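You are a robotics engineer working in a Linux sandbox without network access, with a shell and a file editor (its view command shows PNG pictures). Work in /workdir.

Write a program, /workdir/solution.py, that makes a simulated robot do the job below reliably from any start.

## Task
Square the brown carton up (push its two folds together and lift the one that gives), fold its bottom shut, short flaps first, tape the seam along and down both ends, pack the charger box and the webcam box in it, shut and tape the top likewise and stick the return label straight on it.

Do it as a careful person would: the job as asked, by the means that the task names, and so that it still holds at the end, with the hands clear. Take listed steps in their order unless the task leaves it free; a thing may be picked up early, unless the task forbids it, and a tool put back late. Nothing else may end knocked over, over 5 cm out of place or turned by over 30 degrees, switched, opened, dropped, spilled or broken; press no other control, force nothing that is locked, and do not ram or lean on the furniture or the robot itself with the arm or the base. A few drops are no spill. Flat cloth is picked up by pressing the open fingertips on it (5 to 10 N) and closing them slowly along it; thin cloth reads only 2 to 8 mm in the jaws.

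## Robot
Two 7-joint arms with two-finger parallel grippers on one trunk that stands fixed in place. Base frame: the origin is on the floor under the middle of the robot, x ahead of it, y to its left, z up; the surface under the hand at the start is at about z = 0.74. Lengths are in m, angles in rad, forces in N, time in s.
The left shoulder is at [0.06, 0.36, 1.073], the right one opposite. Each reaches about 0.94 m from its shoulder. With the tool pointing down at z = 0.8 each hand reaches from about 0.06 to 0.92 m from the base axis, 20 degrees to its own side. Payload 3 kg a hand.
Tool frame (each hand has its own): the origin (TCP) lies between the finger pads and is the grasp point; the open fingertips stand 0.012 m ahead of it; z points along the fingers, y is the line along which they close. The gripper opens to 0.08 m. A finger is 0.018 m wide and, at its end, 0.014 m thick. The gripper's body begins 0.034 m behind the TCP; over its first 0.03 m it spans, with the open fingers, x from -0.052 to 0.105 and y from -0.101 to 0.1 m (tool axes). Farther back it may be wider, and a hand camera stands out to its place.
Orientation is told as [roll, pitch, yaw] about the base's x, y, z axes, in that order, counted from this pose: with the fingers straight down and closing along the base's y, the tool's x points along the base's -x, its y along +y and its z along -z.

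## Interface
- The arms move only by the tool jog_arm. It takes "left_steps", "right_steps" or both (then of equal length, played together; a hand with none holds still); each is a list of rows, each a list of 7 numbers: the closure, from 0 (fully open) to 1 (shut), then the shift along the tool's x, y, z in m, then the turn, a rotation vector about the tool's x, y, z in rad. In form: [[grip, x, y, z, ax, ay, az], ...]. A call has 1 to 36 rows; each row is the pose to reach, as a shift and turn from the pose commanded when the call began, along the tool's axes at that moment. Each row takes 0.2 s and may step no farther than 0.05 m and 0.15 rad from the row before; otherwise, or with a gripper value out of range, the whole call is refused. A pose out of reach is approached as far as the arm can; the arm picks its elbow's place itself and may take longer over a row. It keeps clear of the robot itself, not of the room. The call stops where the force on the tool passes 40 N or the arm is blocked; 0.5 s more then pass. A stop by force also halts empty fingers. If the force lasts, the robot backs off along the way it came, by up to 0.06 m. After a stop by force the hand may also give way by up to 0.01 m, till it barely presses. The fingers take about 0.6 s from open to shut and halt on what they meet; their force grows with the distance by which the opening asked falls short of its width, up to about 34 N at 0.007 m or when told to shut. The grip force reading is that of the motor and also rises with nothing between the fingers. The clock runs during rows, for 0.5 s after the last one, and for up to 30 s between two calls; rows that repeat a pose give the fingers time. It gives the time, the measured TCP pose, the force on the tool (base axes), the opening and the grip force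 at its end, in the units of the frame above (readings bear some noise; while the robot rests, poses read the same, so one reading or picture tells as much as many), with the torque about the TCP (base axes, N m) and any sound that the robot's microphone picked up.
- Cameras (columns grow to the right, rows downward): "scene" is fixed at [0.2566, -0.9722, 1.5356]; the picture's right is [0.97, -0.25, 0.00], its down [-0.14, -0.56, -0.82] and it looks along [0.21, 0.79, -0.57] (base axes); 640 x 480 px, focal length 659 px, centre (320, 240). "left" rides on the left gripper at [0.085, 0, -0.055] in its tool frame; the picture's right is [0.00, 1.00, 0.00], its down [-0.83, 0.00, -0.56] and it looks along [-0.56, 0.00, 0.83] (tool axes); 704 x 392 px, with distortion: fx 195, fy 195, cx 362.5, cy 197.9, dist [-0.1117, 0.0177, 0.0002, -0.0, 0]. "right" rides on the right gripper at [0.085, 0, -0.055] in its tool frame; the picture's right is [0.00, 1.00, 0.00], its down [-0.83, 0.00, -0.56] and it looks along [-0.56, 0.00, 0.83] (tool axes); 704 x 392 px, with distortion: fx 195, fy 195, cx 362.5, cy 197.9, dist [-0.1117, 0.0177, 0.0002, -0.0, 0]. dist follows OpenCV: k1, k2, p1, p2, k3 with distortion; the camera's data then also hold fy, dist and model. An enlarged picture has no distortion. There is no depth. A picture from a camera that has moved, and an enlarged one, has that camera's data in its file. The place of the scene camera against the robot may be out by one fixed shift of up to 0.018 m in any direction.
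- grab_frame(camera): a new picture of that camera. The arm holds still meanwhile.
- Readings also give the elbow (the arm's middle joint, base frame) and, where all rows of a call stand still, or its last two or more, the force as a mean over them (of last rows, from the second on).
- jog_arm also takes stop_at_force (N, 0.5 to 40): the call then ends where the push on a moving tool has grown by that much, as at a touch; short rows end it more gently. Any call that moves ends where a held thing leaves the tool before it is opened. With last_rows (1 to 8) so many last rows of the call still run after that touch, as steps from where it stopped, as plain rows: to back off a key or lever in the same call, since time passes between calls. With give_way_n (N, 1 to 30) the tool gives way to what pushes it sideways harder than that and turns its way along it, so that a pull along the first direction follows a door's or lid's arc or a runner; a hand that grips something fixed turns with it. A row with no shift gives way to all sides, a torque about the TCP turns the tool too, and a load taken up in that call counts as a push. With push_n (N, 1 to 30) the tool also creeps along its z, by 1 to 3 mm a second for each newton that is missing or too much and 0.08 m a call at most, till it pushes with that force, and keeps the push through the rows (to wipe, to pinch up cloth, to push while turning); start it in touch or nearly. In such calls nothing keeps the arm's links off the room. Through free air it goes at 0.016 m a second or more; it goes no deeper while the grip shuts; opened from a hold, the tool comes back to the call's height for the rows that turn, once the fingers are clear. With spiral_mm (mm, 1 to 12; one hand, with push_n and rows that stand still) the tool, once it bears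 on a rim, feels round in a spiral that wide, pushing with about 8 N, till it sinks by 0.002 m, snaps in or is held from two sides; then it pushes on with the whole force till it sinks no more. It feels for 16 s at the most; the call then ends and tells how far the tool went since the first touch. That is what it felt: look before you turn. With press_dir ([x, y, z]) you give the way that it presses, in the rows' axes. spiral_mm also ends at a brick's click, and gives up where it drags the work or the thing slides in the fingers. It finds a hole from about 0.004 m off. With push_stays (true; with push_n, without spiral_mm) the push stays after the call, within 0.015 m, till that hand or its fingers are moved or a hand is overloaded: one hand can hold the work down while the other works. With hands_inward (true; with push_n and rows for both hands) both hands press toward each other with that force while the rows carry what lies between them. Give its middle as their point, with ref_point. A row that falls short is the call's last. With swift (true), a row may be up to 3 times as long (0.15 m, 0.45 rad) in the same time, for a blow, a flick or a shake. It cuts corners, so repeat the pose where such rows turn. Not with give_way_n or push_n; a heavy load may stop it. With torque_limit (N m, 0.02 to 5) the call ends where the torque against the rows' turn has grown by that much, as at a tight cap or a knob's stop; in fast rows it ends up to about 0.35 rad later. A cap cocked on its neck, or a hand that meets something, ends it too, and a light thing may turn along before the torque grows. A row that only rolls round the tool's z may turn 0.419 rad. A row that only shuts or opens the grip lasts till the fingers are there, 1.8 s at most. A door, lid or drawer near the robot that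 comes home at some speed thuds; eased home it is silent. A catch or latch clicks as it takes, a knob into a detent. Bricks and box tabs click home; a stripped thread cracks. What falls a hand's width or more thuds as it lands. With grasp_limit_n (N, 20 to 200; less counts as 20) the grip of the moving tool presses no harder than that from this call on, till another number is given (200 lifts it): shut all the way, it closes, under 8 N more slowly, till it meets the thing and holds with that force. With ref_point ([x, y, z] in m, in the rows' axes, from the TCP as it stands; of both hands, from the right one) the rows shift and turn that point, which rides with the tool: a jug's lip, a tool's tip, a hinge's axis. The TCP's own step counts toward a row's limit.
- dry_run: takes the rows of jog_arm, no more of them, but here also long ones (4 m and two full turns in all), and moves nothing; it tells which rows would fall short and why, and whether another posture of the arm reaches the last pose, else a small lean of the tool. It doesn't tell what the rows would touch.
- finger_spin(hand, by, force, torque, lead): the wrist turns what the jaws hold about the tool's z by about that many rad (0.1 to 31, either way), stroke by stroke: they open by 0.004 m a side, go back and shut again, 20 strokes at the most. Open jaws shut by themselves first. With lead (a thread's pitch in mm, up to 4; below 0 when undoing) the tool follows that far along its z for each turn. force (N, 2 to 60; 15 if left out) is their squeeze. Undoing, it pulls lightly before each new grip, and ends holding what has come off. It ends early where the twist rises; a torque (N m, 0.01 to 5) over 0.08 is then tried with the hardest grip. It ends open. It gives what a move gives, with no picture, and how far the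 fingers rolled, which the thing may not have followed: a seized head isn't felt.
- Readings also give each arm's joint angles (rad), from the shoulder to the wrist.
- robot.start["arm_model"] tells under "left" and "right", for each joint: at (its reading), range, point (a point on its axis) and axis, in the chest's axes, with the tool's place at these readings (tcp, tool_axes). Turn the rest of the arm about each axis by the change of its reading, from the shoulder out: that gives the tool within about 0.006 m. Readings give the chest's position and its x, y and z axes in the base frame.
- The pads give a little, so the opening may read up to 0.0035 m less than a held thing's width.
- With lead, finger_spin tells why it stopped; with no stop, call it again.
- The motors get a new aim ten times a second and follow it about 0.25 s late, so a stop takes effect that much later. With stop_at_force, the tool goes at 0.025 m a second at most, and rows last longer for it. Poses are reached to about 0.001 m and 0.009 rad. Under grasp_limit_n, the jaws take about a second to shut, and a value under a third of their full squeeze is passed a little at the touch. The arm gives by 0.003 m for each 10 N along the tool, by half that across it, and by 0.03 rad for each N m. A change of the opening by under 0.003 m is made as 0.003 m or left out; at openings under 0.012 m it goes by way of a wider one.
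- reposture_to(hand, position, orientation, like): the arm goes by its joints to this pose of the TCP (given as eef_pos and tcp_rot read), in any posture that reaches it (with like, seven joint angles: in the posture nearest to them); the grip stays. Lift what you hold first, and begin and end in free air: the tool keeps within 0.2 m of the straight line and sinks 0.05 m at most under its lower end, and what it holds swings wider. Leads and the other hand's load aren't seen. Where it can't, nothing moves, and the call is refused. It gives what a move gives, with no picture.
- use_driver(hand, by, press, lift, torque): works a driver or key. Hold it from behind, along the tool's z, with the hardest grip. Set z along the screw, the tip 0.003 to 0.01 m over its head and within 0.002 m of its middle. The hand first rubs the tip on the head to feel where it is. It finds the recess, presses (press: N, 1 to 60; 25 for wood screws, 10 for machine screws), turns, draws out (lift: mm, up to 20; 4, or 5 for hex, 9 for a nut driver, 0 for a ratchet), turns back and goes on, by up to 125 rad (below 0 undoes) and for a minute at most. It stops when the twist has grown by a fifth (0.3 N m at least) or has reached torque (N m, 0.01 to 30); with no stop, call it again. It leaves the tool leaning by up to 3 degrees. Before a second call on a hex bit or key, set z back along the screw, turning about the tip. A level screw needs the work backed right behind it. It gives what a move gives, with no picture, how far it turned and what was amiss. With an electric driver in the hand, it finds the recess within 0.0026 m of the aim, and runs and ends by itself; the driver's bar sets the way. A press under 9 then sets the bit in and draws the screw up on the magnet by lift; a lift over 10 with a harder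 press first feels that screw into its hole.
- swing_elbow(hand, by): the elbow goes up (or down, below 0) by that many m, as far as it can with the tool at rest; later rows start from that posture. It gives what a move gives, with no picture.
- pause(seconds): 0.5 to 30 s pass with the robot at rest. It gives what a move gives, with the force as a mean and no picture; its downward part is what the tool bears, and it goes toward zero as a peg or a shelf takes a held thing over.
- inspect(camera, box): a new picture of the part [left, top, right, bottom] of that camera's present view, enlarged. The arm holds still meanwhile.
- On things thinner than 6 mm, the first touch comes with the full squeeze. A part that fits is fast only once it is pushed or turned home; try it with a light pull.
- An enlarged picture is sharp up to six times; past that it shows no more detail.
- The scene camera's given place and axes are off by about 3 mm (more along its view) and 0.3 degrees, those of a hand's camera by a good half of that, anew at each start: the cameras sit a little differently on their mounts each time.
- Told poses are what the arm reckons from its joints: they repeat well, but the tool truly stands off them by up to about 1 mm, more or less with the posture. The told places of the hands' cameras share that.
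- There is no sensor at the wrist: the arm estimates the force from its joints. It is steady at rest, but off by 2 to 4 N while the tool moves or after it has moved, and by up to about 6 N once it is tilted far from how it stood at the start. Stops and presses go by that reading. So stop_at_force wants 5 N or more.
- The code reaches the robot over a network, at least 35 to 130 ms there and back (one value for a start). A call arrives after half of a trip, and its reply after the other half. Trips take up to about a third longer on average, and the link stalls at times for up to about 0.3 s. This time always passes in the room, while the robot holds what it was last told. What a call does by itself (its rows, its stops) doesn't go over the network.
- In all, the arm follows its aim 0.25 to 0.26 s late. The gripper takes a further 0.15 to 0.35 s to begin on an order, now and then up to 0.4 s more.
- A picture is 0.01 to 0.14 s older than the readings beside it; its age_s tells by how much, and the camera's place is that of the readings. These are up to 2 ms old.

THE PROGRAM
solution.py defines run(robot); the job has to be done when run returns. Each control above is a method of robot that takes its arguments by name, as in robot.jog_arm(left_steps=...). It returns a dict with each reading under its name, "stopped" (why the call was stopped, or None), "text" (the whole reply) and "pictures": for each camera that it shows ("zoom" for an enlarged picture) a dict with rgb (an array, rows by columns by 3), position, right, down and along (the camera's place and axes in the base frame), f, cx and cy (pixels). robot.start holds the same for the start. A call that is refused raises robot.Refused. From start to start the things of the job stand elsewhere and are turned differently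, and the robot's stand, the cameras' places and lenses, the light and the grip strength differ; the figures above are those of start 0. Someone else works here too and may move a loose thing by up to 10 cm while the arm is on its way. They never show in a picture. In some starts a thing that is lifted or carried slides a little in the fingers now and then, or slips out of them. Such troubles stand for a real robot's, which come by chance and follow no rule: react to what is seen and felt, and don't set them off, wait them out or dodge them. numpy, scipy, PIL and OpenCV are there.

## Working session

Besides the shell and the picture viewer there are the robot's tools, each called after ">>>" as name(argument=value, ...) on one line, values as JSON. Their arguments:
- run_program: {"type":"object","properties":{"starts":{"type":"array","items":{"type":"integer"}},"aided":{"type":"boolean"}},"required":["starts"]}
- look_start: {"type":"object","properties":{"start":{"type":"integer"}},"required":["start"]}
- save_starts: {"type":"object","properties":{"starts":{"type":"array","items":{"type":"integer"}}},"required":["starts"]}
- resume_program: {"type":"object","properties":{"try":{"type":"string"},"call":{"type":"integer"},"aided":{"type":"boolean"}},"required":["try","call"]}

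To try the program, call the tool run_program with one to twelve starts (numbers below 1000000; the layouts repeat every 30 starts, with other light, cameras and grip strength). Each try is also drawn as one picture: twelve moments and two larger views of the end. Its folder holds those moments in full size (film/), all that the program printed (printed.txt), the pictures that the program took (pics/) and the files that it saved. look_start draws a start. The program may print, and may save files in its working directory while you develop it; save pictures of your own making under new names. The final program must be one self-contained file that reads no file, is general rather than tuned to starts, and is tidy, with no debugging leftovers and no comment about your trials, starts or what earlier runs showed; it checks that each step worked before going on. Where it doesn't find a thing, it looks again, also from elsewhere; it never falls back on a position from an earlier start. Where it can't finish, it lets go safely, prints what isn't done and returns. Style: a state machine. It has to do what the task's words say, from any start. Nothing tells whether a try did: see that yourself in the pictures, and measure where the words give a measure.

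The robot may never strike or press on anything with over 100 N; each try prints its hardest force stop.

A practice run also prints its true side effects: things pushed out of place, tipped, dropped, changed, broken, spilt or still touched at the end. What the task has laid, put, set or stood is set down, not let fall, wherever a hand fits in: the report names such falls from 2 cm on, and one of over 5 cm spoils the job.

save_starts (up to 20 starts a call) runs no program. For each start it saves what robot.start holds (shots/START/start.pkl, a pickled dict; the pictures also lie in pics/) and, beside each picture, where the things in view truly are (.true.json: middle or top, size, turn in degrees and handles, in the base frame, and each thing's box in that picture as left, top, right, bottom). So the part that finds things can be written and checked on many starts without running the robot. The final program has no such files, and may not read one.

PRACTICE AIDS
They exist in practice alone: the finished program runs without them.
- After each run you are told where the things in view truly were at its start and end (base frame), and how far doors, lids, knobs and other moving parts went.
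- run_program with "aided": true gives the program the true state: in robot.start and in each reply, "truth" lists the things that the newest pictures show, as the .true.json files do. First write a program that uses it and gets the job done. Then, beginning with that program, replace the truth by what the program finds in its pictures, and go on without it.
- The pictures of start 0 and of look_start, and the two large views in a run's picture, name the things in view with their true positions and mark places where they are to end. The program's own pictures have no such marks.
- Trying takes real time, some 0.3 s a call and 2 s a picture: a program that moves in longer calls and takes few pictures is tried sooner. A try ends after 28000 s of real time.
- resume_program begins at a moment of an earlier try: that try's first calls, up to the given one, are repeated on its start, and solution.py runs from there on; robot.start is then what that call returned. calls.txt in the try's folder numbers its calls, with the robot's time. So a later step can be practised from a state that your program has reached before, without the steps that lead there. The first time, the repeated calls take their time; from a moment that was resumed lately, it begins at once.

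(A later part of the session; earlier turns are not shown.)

>>> run_program(starts=[60,72,73,78,79,80,81,82,84,85])

```text
start 60: the program ran to its end; ended at 1156 s after 643 calls; force stops 0; side effects: none; picture: runs/070_start60/film.png
truly, at the start (base frame, m): brown carton middle [0.497, -0.039, 0.742], turned -69.0 degrees; charger box middle [0.45, 0.172, 0.758], turned 96.0 degrees; brown carton inside top [0.455, -0.055, 0.818], turned -69.0 degrees; webcam box middle [0.603, 0.149, 0.76], turned 50.0 degrees; return label middle [0.718, 0.171, 0.815], turned -94.0 degrees; brown carton back wall middle [0.551, -0.179, 0.751], turned to 178.0 degrees (shut 90.0, open 0.0); brown carton back top flap middle [0.634, -0.146, 0.751], turned to 0.0 degrees (shut 90.0, open 0.0); carton leaflet middle [0.809, -0.13, 0.882], turned -90.0 degrees; brown carton back bottom flap middle [0.469, -0.211, 0.751], turned to 0.0 degrees (shut 90.0, open 0.0); red tape gun middle [0.558, -0.395, 0.769], turned 1.0 degrees; brown carton front top flap middle [0.579, -0.007, 0.742], turned to 0.0 degrees (shut 90.0, open 0.0); brown carton left wall middle [0.484, -0.007, 0.748], turned to 2.0 degrees (shut 90.0, open 0.0); brown carton left top flap middle [0.563, 0.025, 0.748], turned to 0.0 degrees (shut 90.0, open 0.0); brown carton front bottom flap middle [0.414, -0.072, 0.742], turned to 0.0 degrees (shut 90.0, open 0.0); brown carton left bottom flap middle [0.405, -0.038, 0.748], turned to 0.0 degrees (shut 90.0, open 0.0); label feeder middle [0.744, 0.169, 0.777], turned -94.0 degrees
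truly, at the end (base frame, m): return label middle [0.456, -0.216, 0.845], turned 169.0 degrees; brown carton right top flap middle [0.414, -0.282, 0.838], turned to 91.5 degrees (shut 90.0, open 0.0); brown carton right wall middle [0.409, -0.32, 0.792], turned to 87.6 degrees (shut 90.0, open 0.0); brown carton back top flap middle [0.391, -0.206, 0.843], turned to 90.1 degrees (shut 90.0, open 0.0); brown carton front top flap middle [0.468, -0.214, 0.843], turned to 90.3 degrees (shut 90.0, open 0.0); red tape gun middle [0.557, -0.431, 0.769], turned 4.0 degrees
truly, parts that move: brown carton back wall turns from 90 (shut) to 0 (open) degrees: 178 at the start, 46.5 to 178 on the way, 92.4 at the end; brown carton back top flap turns from 90 (shut) to 0 (open) degrees: 0 at the start, -87.6 to 90.3 on the way, 90.1 at the end; brown carton back bottom flap turns from 90 (shut) to 0 (open) degrees: 0 at the start, -2.4 to 90.4 on the way, 90 at the end; brown carton front top flap turns from 90 (shut) to 0 (open) degrees: 0 at the start, -87.3 to 90.3 on the way, 90.3 at the end; brown carton left wall turns from 90 (shut) to 0 (open) degrees: 2 at the start, 2 to 133.5 on the way, 87.6 at the end; brown carton left top flap turns from 90 (shut) to 0 (open) degrees: 0 at the start, -0.3 to 147.7 on the way, 90 at the end; brown carton front bottom flap turns from 90 (shut) to 0 (open) degrees: 0 at the start, -1.4 to 90.3 on the way, 90 at the end; brown carton left bottom flap turns from 90 (shut) to 0 (open) degrees: 0 at the start, -0.3 to 145.5 on the way, 89.7 at the end
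Done.
end 639 check_label 960s

start 72: the program ran to its end; ended at 127 s after 159 calls; force stops 0; side effects: none; picture: runs/070_start72/film.png
truly, at the start (base frame, m): brown carton middle [0.508, -0.163, 0.742], turned -97.0 degrees; charger box middle [0.385, 0.124, 0.758], turned -172.0 degrees; brown carton inside top [0.464, -0.157, 0.818], turned -97.0 degrees; webcam box middle [0.436, 0.017, 0.76], turned 145.0 degrees; return label middle [0.56, 0.076, 0.815], turned -78.0 degrees; carton leaflet middle [0.759, -0.285, 0.882], turned -90.0 degrees; brown carton back top flap middle [0.577, -0.323, 0.751], turned to 0.0 degrees (shut 90.0, open 0.0); brown carton back wall middle [0.489, -0.312, 0.751], turned to 178.0 degrees (shut 90.0, open 0.0); label feeder middle [0.586, 0.081, 0.777], turned -78.0 degrees; brown carton front top flap middle [0.596, -0.174, 0.742], turned to 0.0 degrees (shut 90.0, open 0.0); red tape gun middle [0.481, -0.5, 0.769], turned 0.0 degrees; brown carton left top flap middle [0.597, -0.139, 0.748], turned to 0.0 degrees (shut 90.0, open 0.0); brown carton back bottom flap middle [0.401, -0.301, 0.751], turned to 0.0 degrees (shut 90.0, open 0.0); brown carton left wall middle [0.513, -0.128, 0.748], turned to 2.0 degrees (shut 90.0, open 0.0); brown carton front bottom flap middle [0.42, -0.152, 0.742], turned to 0.0 degrees (shut 90.0, open 0.0); brown carton left bottom flap middle [0.428, -0.118, 0.748], turned to 0.0 degrees (shut 90.0, open 0.0)
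truly, at the end (base frame, m): brown carton middle [0.508, -0.163, 0.742], turned -97.0 degrees; charger box middle [0.385, 0.124, 0.758], turned -172.0 degrees; brown carton inside top [0.464, -0.157, 0.818], turned -97.0 degrees; webcam box middle [0.436, 0.017, 0.76], turned 145.0 degrees; return label middle [0.56, 0.076, 0.815], turned -78.0 degrees
truly, parts that move: brown carton back top flap turns from 90 (shut) to 0 (open) degrees: 0 at the start, 0 to 0 on the way, 0 at the end; brown carton back wall turns from 90 (shut) to 0 (open) degrees: 178 at the start, 178 to 178 on the way, 178 at the end; brown carton front top flap turns from 90 (shut) to 0 (open) degrees: 0 at the start, 0 to 0 on the way, 0 at the end; brown carton left top flap turns from 90 (shut) to 0 (open) degrees: 0 at the start, 0 to 0 on the way, 0 at the end; brown carton back bottom flap turns from 90 (shut) to 0 (open) degrees: 0 at the start, 0 to 0 on the way, 0 at the end; brown carton left wall turns from 90 (shut) to 0 (open) degrees: 2 at the start, 2 to 2 on the way, 2 at the end; brown carton front bottom flap turns from 90 (shut) to 0 (open) degrees: 0 at the start, 0 to 0 on the way, 0 at the end; brown carton left bottom flap turns from 90 (shut) to 0 (open) degrees: 0 at the start, 0 to 0 on the way, 0 at the end
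7 not seen table 0.31
14 not seen table 0.3
21 not seen table 0.22
28 not seen leaflet 0.0
35 not seen leaflet 0.0
42 not seen leaflet 0.0
49 not seen leaflet 0.0
survey: the leaflet was not found
@ 49 57 not seen table 0.34
64 not seen table 0.34
71 not seen table 0.0
78 not seen leaflet 0.0
85 not seen leaflet 0.0
92 not seen leaflet 0.0
99 not seen leaflet 0.0
survey: the leaflet was not found
@ 99 107 not seen table 0.34
114 not seen table 0.33
121 not seen table 0.0
128 not seen leaflet 0.0
135 not seen leaflet 0.0
142 not seen leaflet 0.0
149 not seen leaflet 0.0
survey: the leaflet was not found
@ 149 157 not seen leaflet 0.0
survey: the arms have no room (left ('wall', 0))
@ 157 leave: there is no clear way for the arms
@ 158 Not done: square the carton, fold the bottom, tape the bottom, pack the charger box, pack the webcam box, fold the top, tape the top, put the tape gun back, stick the label
end 159 survey 113s

start 73: the program ran to its end; ended at 1162 s after 635 calls; force stops 0; side effects: none; picture: runs/070_start73/film.png
truly, at the start (base frame, m): brown carton middle [0.47, -0.155, 0.742], turned -90.0 degrees; charger box middle [0.399, 0.029, 0.758], turned 169.0 degrees; brown carton inside top [0.425, -0.155, 0.818], turned -90.0 degrees; webcam box middle [0.556, 0.016, 0.76], turned -90.0 degrees; return label middle [0.65, 0.085, 0.815], turned -90.0 degrees; brown carton back wall middle [0.47, -0.305, 0.751], turned to 178.0 degrees (shut 90.0, open 0.0); brown carton back bottom flap middle [0.381, -0.305, 0.751], turned to 0.0 degrees (shut 90.0, open 0.0); brown carton back top flap middle [0.559, -0.305, 0.751], turned to 0.0 degrees (shut 90.0, open 0.0); brown carton front bottom flap middle [0.381, -0.155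, 0.742], turned to 0.0 degrees (shut 90.0, open 0.0); brown carton left wall middle [0.47, -0.12, 0.748], turned to 2.0 degrees (shut 90.0, open 0.0); brown carton left bottom flap middle [0.385, -0.12, 0.748], turned to 0.0 degrees (shut 90.0, open 0.0); brown carton front top flap middle [0.559, -0.155, 0.742], turned to 0.0 degrees (shut 90.0, open 0.0); brown carton left top flap middle [0.555, -0.12, 0.748], turned to 0.0 degrees (shut 90.0, open 0.0); label feeder middle [0.676, 0.085, 0.777], turned -90.0 degrees; carton leaflet middle [0.759, -0.23, 0.882], turned -90.0 degrees; red tape gun middle [0.504, -0.526, 0.769], turned 2.0 degrees
truly, at the end (base frame, m): brown carton middle [0.466, -0.215, 0.792], turned -100.0 degrees; return label middle [0.422, -0.21, 0.845], turned 170.0 degrees; brown carton right top flap middle [0.376, -0.277, 0.838], turned to 92.2 degrees (shut 90.0, open 0.0); brown carton right wall middle [0.37, -0.315, 0.792], turned to 87.4 degrees (shut 90.0, open 0.0); brown carton front top flap middle [0.429, -0.208, 0.843], turned to 90.3 degrees (shut 90.0, open 0.0); red tape gun middle [0.504, -0.525, 0.769], turned 4.0 degrees; brown carton back top flap middle [0.351, -0.201, 0.843], turned to 90.1 degrees (shut 90.0, open 0.0)
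truly, parts that move: brown carton back wall turns from 90 (shut) to 0 (open) degrees: 178 at the start, 45 to 178 on the way, 92.6 at the end; brown carton back bottom flap turns from 90 (shut) to 0 (open) degrees: 0 at the start, -2.8 to 90.5 on the way, 90 at the end; brown carton back top flap turns from 90 (shut) to 0 (open) degrees: 0 at the start, -87.9 to 90.3 on the way, 90.1 at the end; brown carton front bottom flap turns from 90 (shut) to 0 (open) degrees: 0 at the start, -1.4 to 90.3 on the way, 90 at the end; brown carton left wall turns from 90 (shut) to 0 (open) degrees: 2 at the start, 2 to 135 on the way, 87.4 at the end; brown carton left bottom flap turns from 90 (shut) to 0 (open) degrees: 0 at the start, 0 to 145.4 on the way, 89.7 at the end; brown carton front top flap turns from 90 (shut) to 0 (open) degrees: 0 at the start, -87.9 to 90.3 on the way, 90.3 at the end; brown carton left top flap turns from 90 (shut) to 0 (open) degrees: 0 at the start, 0 to 146 on the way, 90 at the end
375 STOP stopped in row 4 (left hand): the held thing left the tool; the comman
take_box: a move was stopped: stopped in row 4 (left hand): the held thing left the tool; the commanded pose is now the measured one
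@ 375 check_box: the webcam box is not in the carton
@ 387 Done.
end 630 check_label 936s

start 78: the program ran to its end; ended at 1207 s after 655 calls; force stops 0; side effects: none; picture: runs/070_start78/film.png
truly, at the start (base frame, m): brown carton middle [0.42, -0.055, 0.742], turned -90.0 degrees; charger box middle [0.329, 0.205, 0.758], turned -96.0 degrees; brown carton inside top [0.375, -0.055, 0.818], turned -90.0 degrees; webcam box middle [0.437, 0.236, 0.76], turned -172.0 degrees; return label middle [0.6, 0.185, 0.815], turned -90.0 degrees; carton leaflet middle [0.709, -0.13, 0.882], turned -90.0 degrees; brown carton back top flap middle [0.509, -0.205, 0.751], turned to 0.0 degrees (shut 90.0, open 0.0); brown carton front top flap middle [0.509, -0.055, 0.742], turned to 0.0 degrees (shut 90.0, open 0.0); label feeder middle [0.626, 0.185, 0.777], turned -90.0 degrees; brown carton left top flap middle [0.505, -0.02, 0.748], turned to 0.0 degrees (shut 90.0, open 0.0); brown carton right top flap middle [0.505, -0.24, 0.744], turned to -0.0 degrees (shut 90.0, open 0.0); brown carton back wall middle [0.42, -0.205, 0.751], turned to 178.0 degrees (shut 90.0, open 0.0); brown carton left wall middle [0.42, -0.02, 0.748], turned to 2.0 degrees (shut 90.0, open 0.0); brown carton right wall middle [0.42, -0.24, 0.744], turned to 2.0 degrees (shut 90.0, open 0.0); brown carton back bottom flap middle [0.331, -0.205, 0.751], turned to 0.0 degrees (shut 90.0, open 0.0); brown carton front bottom flap middle [0.331, -0.055, 0.742], turned to 0.0 degrees (shut 90.0, open 0.0)
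truly, at the end (base frame, m): brown carton middle [0.454, -0.087, 0.792], turned -99.0 degrees; return label middle [0.409, -0.084, 0.845], turned 170.0 degrees; red tape gun middle [0.453, -0.425, 0.769], turned 3.0 degrees
truly, parts that move: brown carton back top flap turns from 90 (shut) to 0 (open) degrees: 0 at the start, -87.9 to 90.3 on the way, 90.2 at the end; brown carton front top flap turns from 90 (shut) to 0 (open) degrees: 0 at the start, -88.4 to 90.3 on the way, 90.3 at the end; brown carton left top flap turns from 90 (shut) to 0 (open) degrees: 0 at the start, -0.2 to 148 on the way, 90 at the end; brown carton right top flap turns from 90 (shut) to 0 (open) degrees: -0 at the start, -0 to 152.7 on the way, 92.6 at the end; brown carton back wall turns from 90 (shut) to 0 (open) degrees: 178 at the start, 45.2 to 178 on the way, 92.5 at the end; brown carton left wall turns from 90 (shut) to 0 (open) degrees: 2 at the start, 2 to 134.8 on the way, 87.5 at the end; brown carton right wall turns from 90 (shut) to 0 (open) degrees: 2 at the start, 2 to 134.8 on the way, 87.5 at the end; brown carton back bottom flap turns from 90 (shut) to 0 (open) degrees: 0 at the start, -2.5 to 90.5 on the way, 90 at the end
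take_box: a move was stopped: stopped in row 5 (left hand): the force on the tool changed by as much as was asked; the commanded pose now lies on the row's line, as far along as the tool got
@ 364 check_box: the charger box is not in the carton
@ 373 Done.
end 655 check_label 1014s

start 79: the program ran to its end; ended at 1159 s after 641 calls; force stops 0; side effects: none; picture: runs/070_start79/film.png
truly, at the start (base frame, m): brown carton middle [0.425, 0.009, 0.742], turned -100.0 degrees; charger box middle [0.313, 0.21, 0.758], turned -83.0 degrees; brown carton inside top [0.381, 0.016, 0.818], turned -100.0 degrees; webcam box middle [0.439, 0.198, 0.76], turned 129.0 degrees; return label middle [0.591, 0.209, 0.815], turned -83.0 degrees; brown carton back wall middle [0.399, -0.139, 0.751], turned to 178.0 degrees (shut 90.0, open 0.0); brown carton left wall middle [0.431, 0.043, 0.748], turned to 2.0 degrees (shut 90.0, open 0.0); brown carton back bottom flap middle [0.311, -0.124, 0.751], turned to 0.0 degrees (shut 90.0, open 0.0); brown carton back top flap middle [0.486, -0.155, 0.751], turned to 0.0 degrees (shut 90.0, open 0.0); brown carton right wall middle [0.393, -0.174, 0.744], turned to 2.0 degrees (shut 90.0, open 0.0); brown carton front bottom flap middle [0.337, 0.024, 0.742], turned to 0.0 degrees (shut 90.0, open 0.0); brown carton left bottom flap middle [0.347, 0.058, 0.748], turned to 0.0 degrees (shut 90.0, open 0.0); brown carton front top flap middle [0.512, -0.007, 0.742], turned to 0.0 degrees (shut 90.0, open 0.0); brown carton left top flap middle [0.515, 0.028, 0.748], turned to 0.0 degrees (shut 90.0, open 0.0); brown carton right bottom flap middle [0.309, -0.159, 0.744], turned to -0.0 degrees (shut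 90.0, open 0.0); brown carton right top flap middle [0.476, -0.188, 0.744], turned to -0.0 degrees (shut 90.0, open 0.0)
truly, at the end (base frame, m): brown carton middle [0.445, -0.067, 0.792], turned -100.0 degrees; return label middle [0.4, -0.064, 0.845], turned 170.0 degrees; red tape gun middle [0.434, -0.372, 0.769], turned 8.0 degrees
truly, parts that move: brown carton back wall turns from 90 (shut) to 0 (open) degrees: 178 at the start, 45.8 to 178 on the way, 92.5 at the end; brown carton left wall turns from 90 (shut) to 0 (open) degrees: 2 at the start, 2 to 134.2 on the way, 87.5 at the end; brown carton back bottom flap turns from 90 (shut) to 0 (open) degrees: 0 at the start, -1.5 to 90.5 on the way, 90 at the end; brown carton back top flap turns from 90 (shut) to 0 (open) degrees: 0 at the start, -87.9 to 90.3 on the way, 90.1 at the end; brown carton right wall turns from 90 (shut) to 0 (open) degrees: 2 at the start, 2 to 134.2 on the way, 87.5 at the end; brown carton front bottom flap turns from 90 (shut) to 0 (open) degrees: 0 at the start, -1.4 to 90.3 on the way, 90 at the end; brown carton left bottom flap turns from 90 (shut) to 0 (open) degrees: 0 at the start, -0.1 to 146.1 on the way, 89.7 at the end; brown carton front top flap turns from 90 (shut) to 0 (open) degrees: 0 at the start, -88.1 to 90.3 on the way, 90.3 at the end
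Done.
end 641 check_label 980s

start 80: the program ran to its end; ended at 979 s after 606 calls; force stops 0; side effects: tape gun on the floor; picture: runs/070_start80/film.png
truly, at the start (base frame, m): brown carton middle [0.388, -0.088, 0.742], turned -79.0 degrees; charger box middle [0.37, 0.134, 0.758], turned 10.0 degrees; brown carton inside top [0.344, -0.097, 0.818], turned -79.0 degrees; webcam box middle [0.526, 0.147, 0.76], turned -106.0 degrees; return label middle [0.664, 0.119, 0.815], turned -80.0 degrees; carton leaflet middle [0.709, -0.18, 0.882], turned -90.0 degrees; label feeder middle [0.689, 0.123, 0.777], turned -80.0 degrees; brown carton back top flap middle [0.505, -0.218, 0.751], turned to 0.0 degrees (shut 90.0, open 0.0); brown carton back wall middle [0.417, -0.235, 0.751], turned to 178.0 degrees (shut 90.0, open 0.0); red tape gun middle [0.453, -0.462, 0.769], turned -9.0 degrees; brown carton front top flap middle [0.475, -0.071, 0.742], turned to 0.0 degrees (shut 90.0, open 0.0); brown carton back bottom flap middle [0.33, -0.252, 0.751], turned to 0.0 degrees (shut 90.0, open 0.0); brown carton left top flap middle [0.465, -0.037, 0.748], turned to 0.0 degrees (shut 90.0, open 0.0); brown carton left wall middle [0.381, -0.054, 0.748], turned to 2.0 degrees (shut 90.0, open 0.0)
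truly, at the end (base frame, m): brown carton middle [0.465, -0.245, 0.792], turned -108.0 degrees; webcam box middle [0.39, -0.229, 0.799], turned -17.0 degrees; return label middle [0.664, 0.119, 0.815], turned -80.0 degrees; brown carton right top flap middle [0.366, -0.294, 0.837], turned to 93.5 degrees (shut 90.0, open 0.0); brown carton front top flap middle [0.436, -0.236, 0.866], turned to 53.0 degrees (shut 90.0, open 0.0); brown carton back top flap middle [0.346, -0.213, 0.866], turned to 53.0 degrees (shut 90.0, open 0.0); brown carton right wall middle [0.356, -0.331, 0.792], turned to 87.5 degrees (shut 90.0, open 0.0)
truly, parts that move: brown carton back top flap turns from 90 (shut) to 0 (open) degrees: 0 at the start, -87.5 to 90.3 on the way, 53 at the end; brown carton back wall turns from 90 (shut) to 0 (open) degrees: 178 at the start, 45.3 to 178 on the way, 92.5 at the end; brown carton front top flap turns from 90 (shut) to 0 (open) degrees: 0 at the start, -87.8 to 90.3 on the way, 53 at the end; brown carton back bottom flap turns from 90 (shut) to 0 (open) degrees: 0 at the start, -1.6 to 90.5 on the way, 90 at the end; brown carton left top flap turns from 90 (shut) to 0 (open) degrees: 0 at the start, -0.1 to 144.5 on the way, 88.8 at the end; brown carton left wall turns from 90 (shut) to 0 (open) degrees: 2 at the start, 2 to 134.7 on the way, 87.5 at the end; brown carton left bottom flap turns from 90 (shut) to 0 (open) degrees: 0 at the start, 0 to 146 on the way, 89.7 at the end; brown carton front bottom flap turns from 90 (shut) to 0 (open) degrees: 0 at the start, -1.5 to 90.4 on the way, 90 at the end
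469 STOP stopped (right hand): the held thing left the tool; the commanded pose
check_grip: a change of posture was stopped: stopped (right hand): the held thing left the tool; the commanded pose is now the measured one
@ 469 479 not seen tape gun 0.0
488 not seen tape gun 0.0
495 not seen tape gun 0.0
502 not seen tape gun 0.0
take_gun: the tape gun was not found
@ 502 512 not seen tape gun 0.0
521 not seen tape gun 0.0
528 not seen tape gun 0.0
535 not seen tape gun 0.0
take_gun: the tape gun was not found
@ 535 545 not seen tape gun 0.0
554 not seen tape gun 0.0
561 not seen tape gun 0.0
568 not seen tape gun 0.0
take_gun: the tape gun was not found
@ 568 578 not seen tape gun 0.0
587 not seen tape gun 0.0
594 not seen tape gun 0.0
601 not seen tape gun 0.0
take_gun: the tape gun was not found
@ 601 Not done: tape the top, put the tape gun back, stick the label
end 606 take_gun 807s

start 81: the program ran to its end; ended at 1144 s after 645 calls; force stops 1, the hardest at 40 N; side effects: none; picture: runs/070_start81/film.png
truly, at the start (base frame, m): brown carton middle [0.526, -0.121, 0.742], turned -108.0 degrees; charger box middle [0.474, 0.13, 0.758], turned 64.0 degrees; brown carton inside top [0.483, -0.107, 0.818], turned -108.0 degrees; webcam box middle [0.606, 0.099, 0.76], turned 172.0 degrees; return label middle [0.747, 0.12, 0.815], turned -82.0 degrees; label feeder middle [0.772, 0.124, 0.777], turned -82.0 degrees; brown carton back top flap middle [0.565, -0.291, 0.751], turned to 0.0 degrees (shut 90.0, open 0.0); brown carton right top flap middle [0.551, -0.323, 0.744], turned to -0.0 degrees (shut 90.0, open 0.0); red tape gun middle [0.539, -0.466, 0.769], turned -2.0 degrees; brown carton back wall middle [0.48, -0.264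, 0.751], turned to 178.0 degrees (shut 90.0, open 0.0); brown carton right wall middle [0.47, -0.297, 0.744], turned to 2.0 degrees (shut 90.0, open 0.0); carton leaflet middle [0.811, -0.187, 0.882], turned -91.0 degrees; brown carton back bottom flap middle [0.396, -0.237, 0.751], turned to 0.0 degrees (shut 90.0, open 0.0); brown carton right bottom flap middle [0.389, -0.271, 0.744], turned to -0.0 degrees (shut 90.0, open 0.0); brown carton front top flap middle [0.611, -0.148, 0.742], turned to 0.0 degrees (shut 90.0, open 0.0); brown carton left top flap middle [0.618, -0.113, 0.748], turned to 0.0 degrees (shut 90.0, open 0.0)
truly, at the end (base frame, m): brown carton middle [0.531, -0.257, 0.792], turned -116.0 degrees; return label middle [0.487, -0.24, 0.845], turned 154.0 degrees; brown carton right top flap middle [0.427, -0.291, 0.838], turned to 92.0 degrees (shut 90.0, open 0.0); brown carton right wall middle [0.411, -0.326, 0.792], turned to 87.4 degrees (shut 90.0, open 0.0); brown carton front top flap middle [0.497, -0.24, 0.843], turned to 90.3 degrees (shut 90.0, open 0.0); brown carton back top flap middle [0.425, -0.212, 0.843], turned to 90.1 degrees (shut 90.0, open 0.0); red tape gun middle [0.54, -0.467, 0.769], turned 0.0 degrees
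truly, parts that move: brown carton back top flap turns from 90 (shut) to 0 (open) degrees: 0 at the start, -87.5 to 90.3 on the way, 90.1 at the end; brown carton right top flap turns from 90 (shut) to 0 (open) degrees: -0 at the start, -0.2 to 151.7 on the way, 92 at the end; brown carton back wall turns from 90 (shut) to 0 (open) degrees: 178 at the start, 45 to 178 on the way, 92.6 at the end; brown carton right wall turns from 90 (shut) to 0 (open) degrees: 2 at the start, 2 to 135 on the way, 87.4 at the end; brown carton back bottom flap turns from 90 (shut) to 0 (open) degrees: 0 at the start, -1.7 to 90.5 on the way, 90 at the end; brown carton right bottom flap turns from 90 (shut) to 0 (open) degrees: -0 at the start, -0.2 to 159.9 on the way, 94 at the end; brown carton front top flap turns from 90 (shut) to 0 (open) degrees: 0 at the start, -87.9 to 90.3 on the way, 90.3 at the end; brown carton left top flap turns from 90 (shut) to 0 (open) degrees: 0 at the start, -0.1 to 147.6 on the way, 90 at the end
91 not seen webcam box 0.54
577 STOP stopped in row 2 (left hand): the force on the tool passed its limit a
take_label: a move was stopped: stopped in row 2 (left hand): the force on the tool passed its limit at 40 N (the readings are from after the stop); the commanded pose is now the measured one
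@ 577 Done.
end 641 check_label 999s

start 82: the program ran to its end; ended at 1142 s after 659 calls; force stops 1, the hardest at 40 N; side effects: none; picture: runs/070_start82/film.png
truly, at the start (base frame, m): brown carton middle [0.457, -0.124, 0.742], turned -84.0 degrees; charger box middle [0.402, 0.109, 0.758], turned 91.0 degrees; brown carton inside top [0.413, -0.128, 0.818], turned -84.0 degrees; webcam box middle [0.529, 0.135, 0.76], turned 156.0 degrees; return label middle [0.646, 0.116, 0.815], turned -94.0 degrees; brown carton back wall middle [0.472, -0.273, 0.751], turned to 178.0 degrees (shut 90.0, open 0.0); brown carton right wall middle [0.476, -0.308, 0.744], turned to 2.0 degrees (shut 90.0, open 0.0); label feeder middle [0.672, 0.114, 0.777], turned -94.0 degrees; brown carton back bottom flap middle [0.384, -0.282, 0.751], turned to 0.0 degrees (shut 90.0, open 0.0); brown carton back top flap middle [0.56, -0.264, 0.751], turned to 0.0 degrees (shut 90.0, open 0.0); brown carton right bottom flap middle [0.391, -0.316, 0.744], turned to -0.0 degrees (shut 90.0, open 0.0); brown carton right top flap middle [0.56, -0.299, 0.744], turned to -0.0 degrees (shut 90.0, open 0.0); red tape gun middle [0.498, -0.465, 0.769], turned -6.0 degrees; brown carton front bottom flap middle [0.369, -0.132, 0.742], turned to 0.0 degrees (shut 90.0, open 0.0); brown carton front top flap middle [0.545, -0.115, 0.742], turned to 0.0 degrees (shut 90.0, open 0.0); brown carton left wall middle [0.454, -0.089, 0.748], turned to 2.0 degrees (shut 90.0, open 0.0)
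truly, at the end (base frame, m): brown carton middle [0.509, -0.227, 0.792], turned -108.0 degrees; return label middle [0.462, -0.215, 0.845], turned 162.0 degrees; brown carton right top flap middle [0.411, -0.276, 0.838], turned to 92.3 degrees (shut 90.0, open 0.0); brown carton right wall middle [0.4, -0.313, 0.792], turned to 87.5 degrees (shut 90.0, open 0.0); red tape gun middle [0.498, -0.498, 0.769], turned -4.0 degrees; brown carton front top flap middle [0.473, -0.215, 0.843], turned to 90.3 degrees (shut 90.0, open 0.0); brown carton back top flap middle [0.397, -0.197, 0.843], turned to 90.1 degrees (shut 90.0, open 0.0)
truly, parts that move: brown carton back wall turns from 90 (shut) to 0 (open) degrees: 178 at the start, 45.9 to 178 on the way, 92.5 at the end; brown carton right wall turns from 90 (shut) to 0 (open) degrees: 2 at the start, 2 to 134.1 on the way, 87.5 at the end; brown carton back bottom flap turns from 90 (shut) to 0 (open) degrees: 0 at the start, -1.9 to 90.4 on the way, 90 at the end; brown carton back top flap turns from 90 (shut) to 0 (open) degrees: 0 at the start, -87.3 to 90.3 on the way, 90.1 at the end; brown carton right bottom flap turns from 90 (shut) to 0 (open) degrees: -0 at the start, -0.2 to 156.6 on the way, 91.7 at the end; brown carton right top flap turns from 90 (shut) to 0 (open) degrees: -0 at the start, -0.4 to 152.6 on the way, 92.3 at the end; brown carton front bottom flap turns from 90 (shut) to 0 (open) degrees: 0 at the start, -1.5 to 90.3 on the way, 90 at the end; brown carton front top flap turns from 90 (shut) to 0 (open) degrees: 0 at the start, -87.8 to 90.3 on the way, 90.3 at the end
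600 STOP stopped in row 12 (right hand): the force on the tool passed its limit
stick_label: a move was stopped: stopped in row 12 (right hand): the force on the tool passed its limit at 40 N (the readings are from after the stop); the commanded pose is now the measured one
@ 600 610 stick_label carton moved [-1. 55.] 0.88
Done.
end 654 check_label 993s

start 84: the program ran to its end; ended at 1167 s after 659 calls; force stops 0; side effects: none; picture: runs/070_start84/film.png
truly, at the start (base frame, m): brown carton middle [0.42, -0.053, 0.742], turned -101.0 degrees; charger box middle [0.324, 0.163, 0.758], turned -86.0 degrees; brown carton inside top [0.376, -0.045, 0.818], turned -101.0 degrees; webcam box middle [0.54, 0.144, 0.76], turned -39.0 degrees; return label middle [0.647, 0.185, 0.815], turned -86.0 degrees; carton leaflet middle [0.71, -0.119, 0.882], turned -91.0 degrees; brown carton back top flap middle [0.479, -0.217, 0.751], turned to 0.0 degrees (shut 90.0, open 0.0); brown carton front top flap middle [0.507, -0.069, 0.742], turned to 0.0 degrees (shut 90.0, open 0.0); brown carton right top flap middle [0.469, -0.25, 0.744], turned to -0.0 degrees (shut 90.0, open 0.0); brown carton left top flap middle [0.51, -0.034, 0.748], turned to 0.0 degrees (shut 90.0, open 0.0); brown carton back wall middle [0.392, -0.2, 0.751], turned to 178.0 degrees (shut 90.0, open 0.0); brown carton right wall middle [0.385, -0.235, 0.744], turned to 2.0 degrees (shut 90.0, open 0.0); brown carton left wall middle [0.426, -0.018, 0.748], turned to 2.0 degrees (shut 90.0, open 0.0); red tape gun middle [0.45, -0.408, 0.769], turned -9.0 degrees; label feeder middle [0.673, 0.187, 0.777], turned -86.0 degrees; brown carton back bottom flap middle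 [0.305, -0.184, 0.751], turned to 0.0 degrees (shut 90.0, open 0.0)
truly, at the end (base frame, m): brown carton middle [0.446, -0.079, 0.792], turned -99.0 degrees; return label middle [0.399, -0.074, 0.845], turned 172.0 degrees; red tape gun middle [0.451, -0.407, 0.769], turned -7.0 degrees
truly, parts that move: brown carton back top flap turns from 90 (shut) to 0 (open) degrees: 0 at the start, -88.9 to 90.5 on the way, 90.2 at the end; brown carton front top flap turns from 90 (shut) to 0 (open) degrees: 0 at the start, -88.7 to 90.4 on the way, 90.3 at the end; brown carton right top flap turns from 90 (shut) to 0 (open) degrees: -0 at the start, -0.2 to 159.8 on the way, 97.1 at the end; brown carton left top flap turns from 90 (shut) to 0 (open) degrees: 0 at the start, 0 to 141.2 on the way, 90 at the end; brown carton back wall turns from 90 (shut) to 0 (open) degrees: 178 at the start, 46.1 to 178 on the way, 91.7 at the end; brown carton right wall turns from 90 (shut) to 0 (open) degrees: 2 at the start, 2 to 133.9 on the way, 88.3 at the end; brown carton left wall turns from 90 (shut) to 0 (open) degrees: 2 at the start, 2 to 133.9 on the way, 88.3 at the end; brown carton back bottom flap turns from 90 (shut) to 0 (open) degrees: 0 at the start, -1.7 to 90.5 on the way, 90 at the end
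97 not seen webcam box 0.55
376 STOP stopped in row 5 (left hand): the arm was blocked (hand on something o the left wrist leant on something, up to 43 N
take_box: a move was stopped: stopped in row 5 (left hand): the arm was blocked (hand on something outside); the commanded pose is now the measured one
@ 376 377 STOP None the left wrist leant on something, up to 14 N
378 STOP None the left wrist leant on something, up to 11 N
check_box: the charger box is not in the carton
@ 385 Done.
end 659 check_label 1023s

start 85: the program ran to its end; ended at 97 s after 120 calls; force stops 0; side effects: none; picture: runs/070_start85/film.png
truly, at the start (base frame, m): brown carton middle [0.37, -0.183, 0.742], turned -82.0 degrees; charger box middle [0.311, 0.069, 0.758], turned 120.0 degrees; brown carton inside top [0.325, -0.189, 0.818], turned -82.0 degrees; webcam box middle [0.489, 0.053, 0.76], turned 167.0 degrees; return label middle [0.649, 0.082, 0.815], turned -91.0 degrees; red tape gun middle [0.466, -0.536, 0.769], turned 0.0 degrees; brown carton back top flap middle [0.478, -0.319, 0.751], turned to 0.0 degrees (shut 90.0, open 0.0); carton leaflet middle [0.675, -0.225, 0.882], turned -95.0 degrees; brown carton back wall middle [0.39, -0.331, 0.751], turned to 178.0 degrees (shut 90.0, open 0.0); label feeder middle [0.675, 0.081, 0.777], turned -91.0 degrees; brown carton back bottom flap middle [0.302, -0.343, 0.751], turned to 0.0 degrees (shut 90.0, open 0.0); brown carton front top flap middle [0.458, -0.171, 0.742], turned to 0.0 degrees (shut 90.0, open 0.0); brown carton left top flap middle [0.449, -0.136, 0.748], turned to 0.0 degrees (shut 90.0, open 0.0); brown carton left wall middle [0.365, -0.148, 0.748], turned to 2.0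 degrees (shut 90.0, open 0.0); brown carton front bottom flap middle [0.282, -0.195, 0.742], turned to 0.0 degrees (shut 90.0, open 0.0); brown carton left bottom flap middle [0.281, -0.159, 0.748], turned to 0.0 degrees (shut 90.0, open 0.0)
truly, at the end (base frame, m): brown carton middle [0.37, -0.183, 0.742], turned -82.0 degrees; charger box middle [0.311, 0.069, 0.758], turned 120.0 degrees; brown carton inside top [0.325, -0.189, 0.818], turned -82.0 degrees; webcam box middle [0.489, 0.053, 0.76], turned 167.0 degrees; return label middle [0.649, 0.082, 0.815], turned -91.0 degrees; red tape gun middle [0.466, -0.536, 0.769], turned 0.0 degrees; brown carton back wall middle [0.39, -0.331, 0.751], turned to 178.0 degrees (shut 90.0, open 0.0); brown carton back bottom flap middle [0.302, -0.343, 0.751], turned to 0.0 degrees (shut 90.0, open 0.0)
truly, parts that move: brown carton back top flap turns from 90 (shut) to 0 (open) degrees: 0 at the start, 0 to 0 on the way, 0 at the end; brown carton back wall turns from 90 (shut) to 0 (open) degrees: 178 at the start, 178 to 178 on the way, 178 at the end; brown carton back bottom flap turns from 90 (shut) to 0 (open) degrees: 0 at the start, 0 to 0 on the way, 0 at the end; brown carton front top flap turns from 90 (shut) to 0 (open) degrees: 0 at the start, 0 to 0 on the way, 0 at the end; brown carton left top flap turns from 90 (shut) to 0 (open) degrees: 0 at the start, 0 to 0 on the way, 0 at the end; brown carton left wall turns from 90 (shut) to 0 (open) degrees: 2 at the start, 2 to 2 on the way, 2 at the end; brown carton front bottom flap turns from 90 (shut) to 0 (open) degrees: 0 at the start, 0 to 0 on the way, 0 at the end; brown carton left bottom flap turns from 90 (shut) to 0 (open) degrees: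 0 at the start, 0 to 0 on the way, 0 at the end
7 not seen table 0.24
14 not seen table 0.24
21 not seen table 0.25
28 not seen table 0.23
survey: the table was not found
@ 28 36 not seen table 0.24
43 not seen table 0.24
50 not seen table 0.26
57 not seen table 0.23
survey: the table was not found
@ 57 65 not seen table 0.24
72 not seen table 0.24
79 not seen table 0.25
86 not seen table 0.23
survey: the table was not found
@ 86 94 not seen table 0.24
101 not seen table 0.24
108 not seen table 0.25
115 not seen table 0.23
survey: the table was not found
@ 115 Not done: square the carton, fold the bottom, tape the bottom, pack the charger box, pack the webcam box, fold the top, tape the top, put the tape gun back, stick the label
end 120 survey 85s
```

```bash
cd /workdir; wc -l src/*; ls runs | tail -15
```

```text
   126 src/a_geo.py
   127 src/b_arm.py
   131 src/c_plan.py
   292 src/d_moves.py
    91 src/e_rig.py
   315 src/f_see.py
   141 src/g_eyes.py
   111 src/g_stroke.py
   796 src/h_job.py
  2130 total
067_start44
067_start45
067_start53
068_start36
069_start41
070_start60
070_start72
070_start73
070_start78
070_start79
070_start80
070_start81
070_start82
070_start84
070_start85
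```

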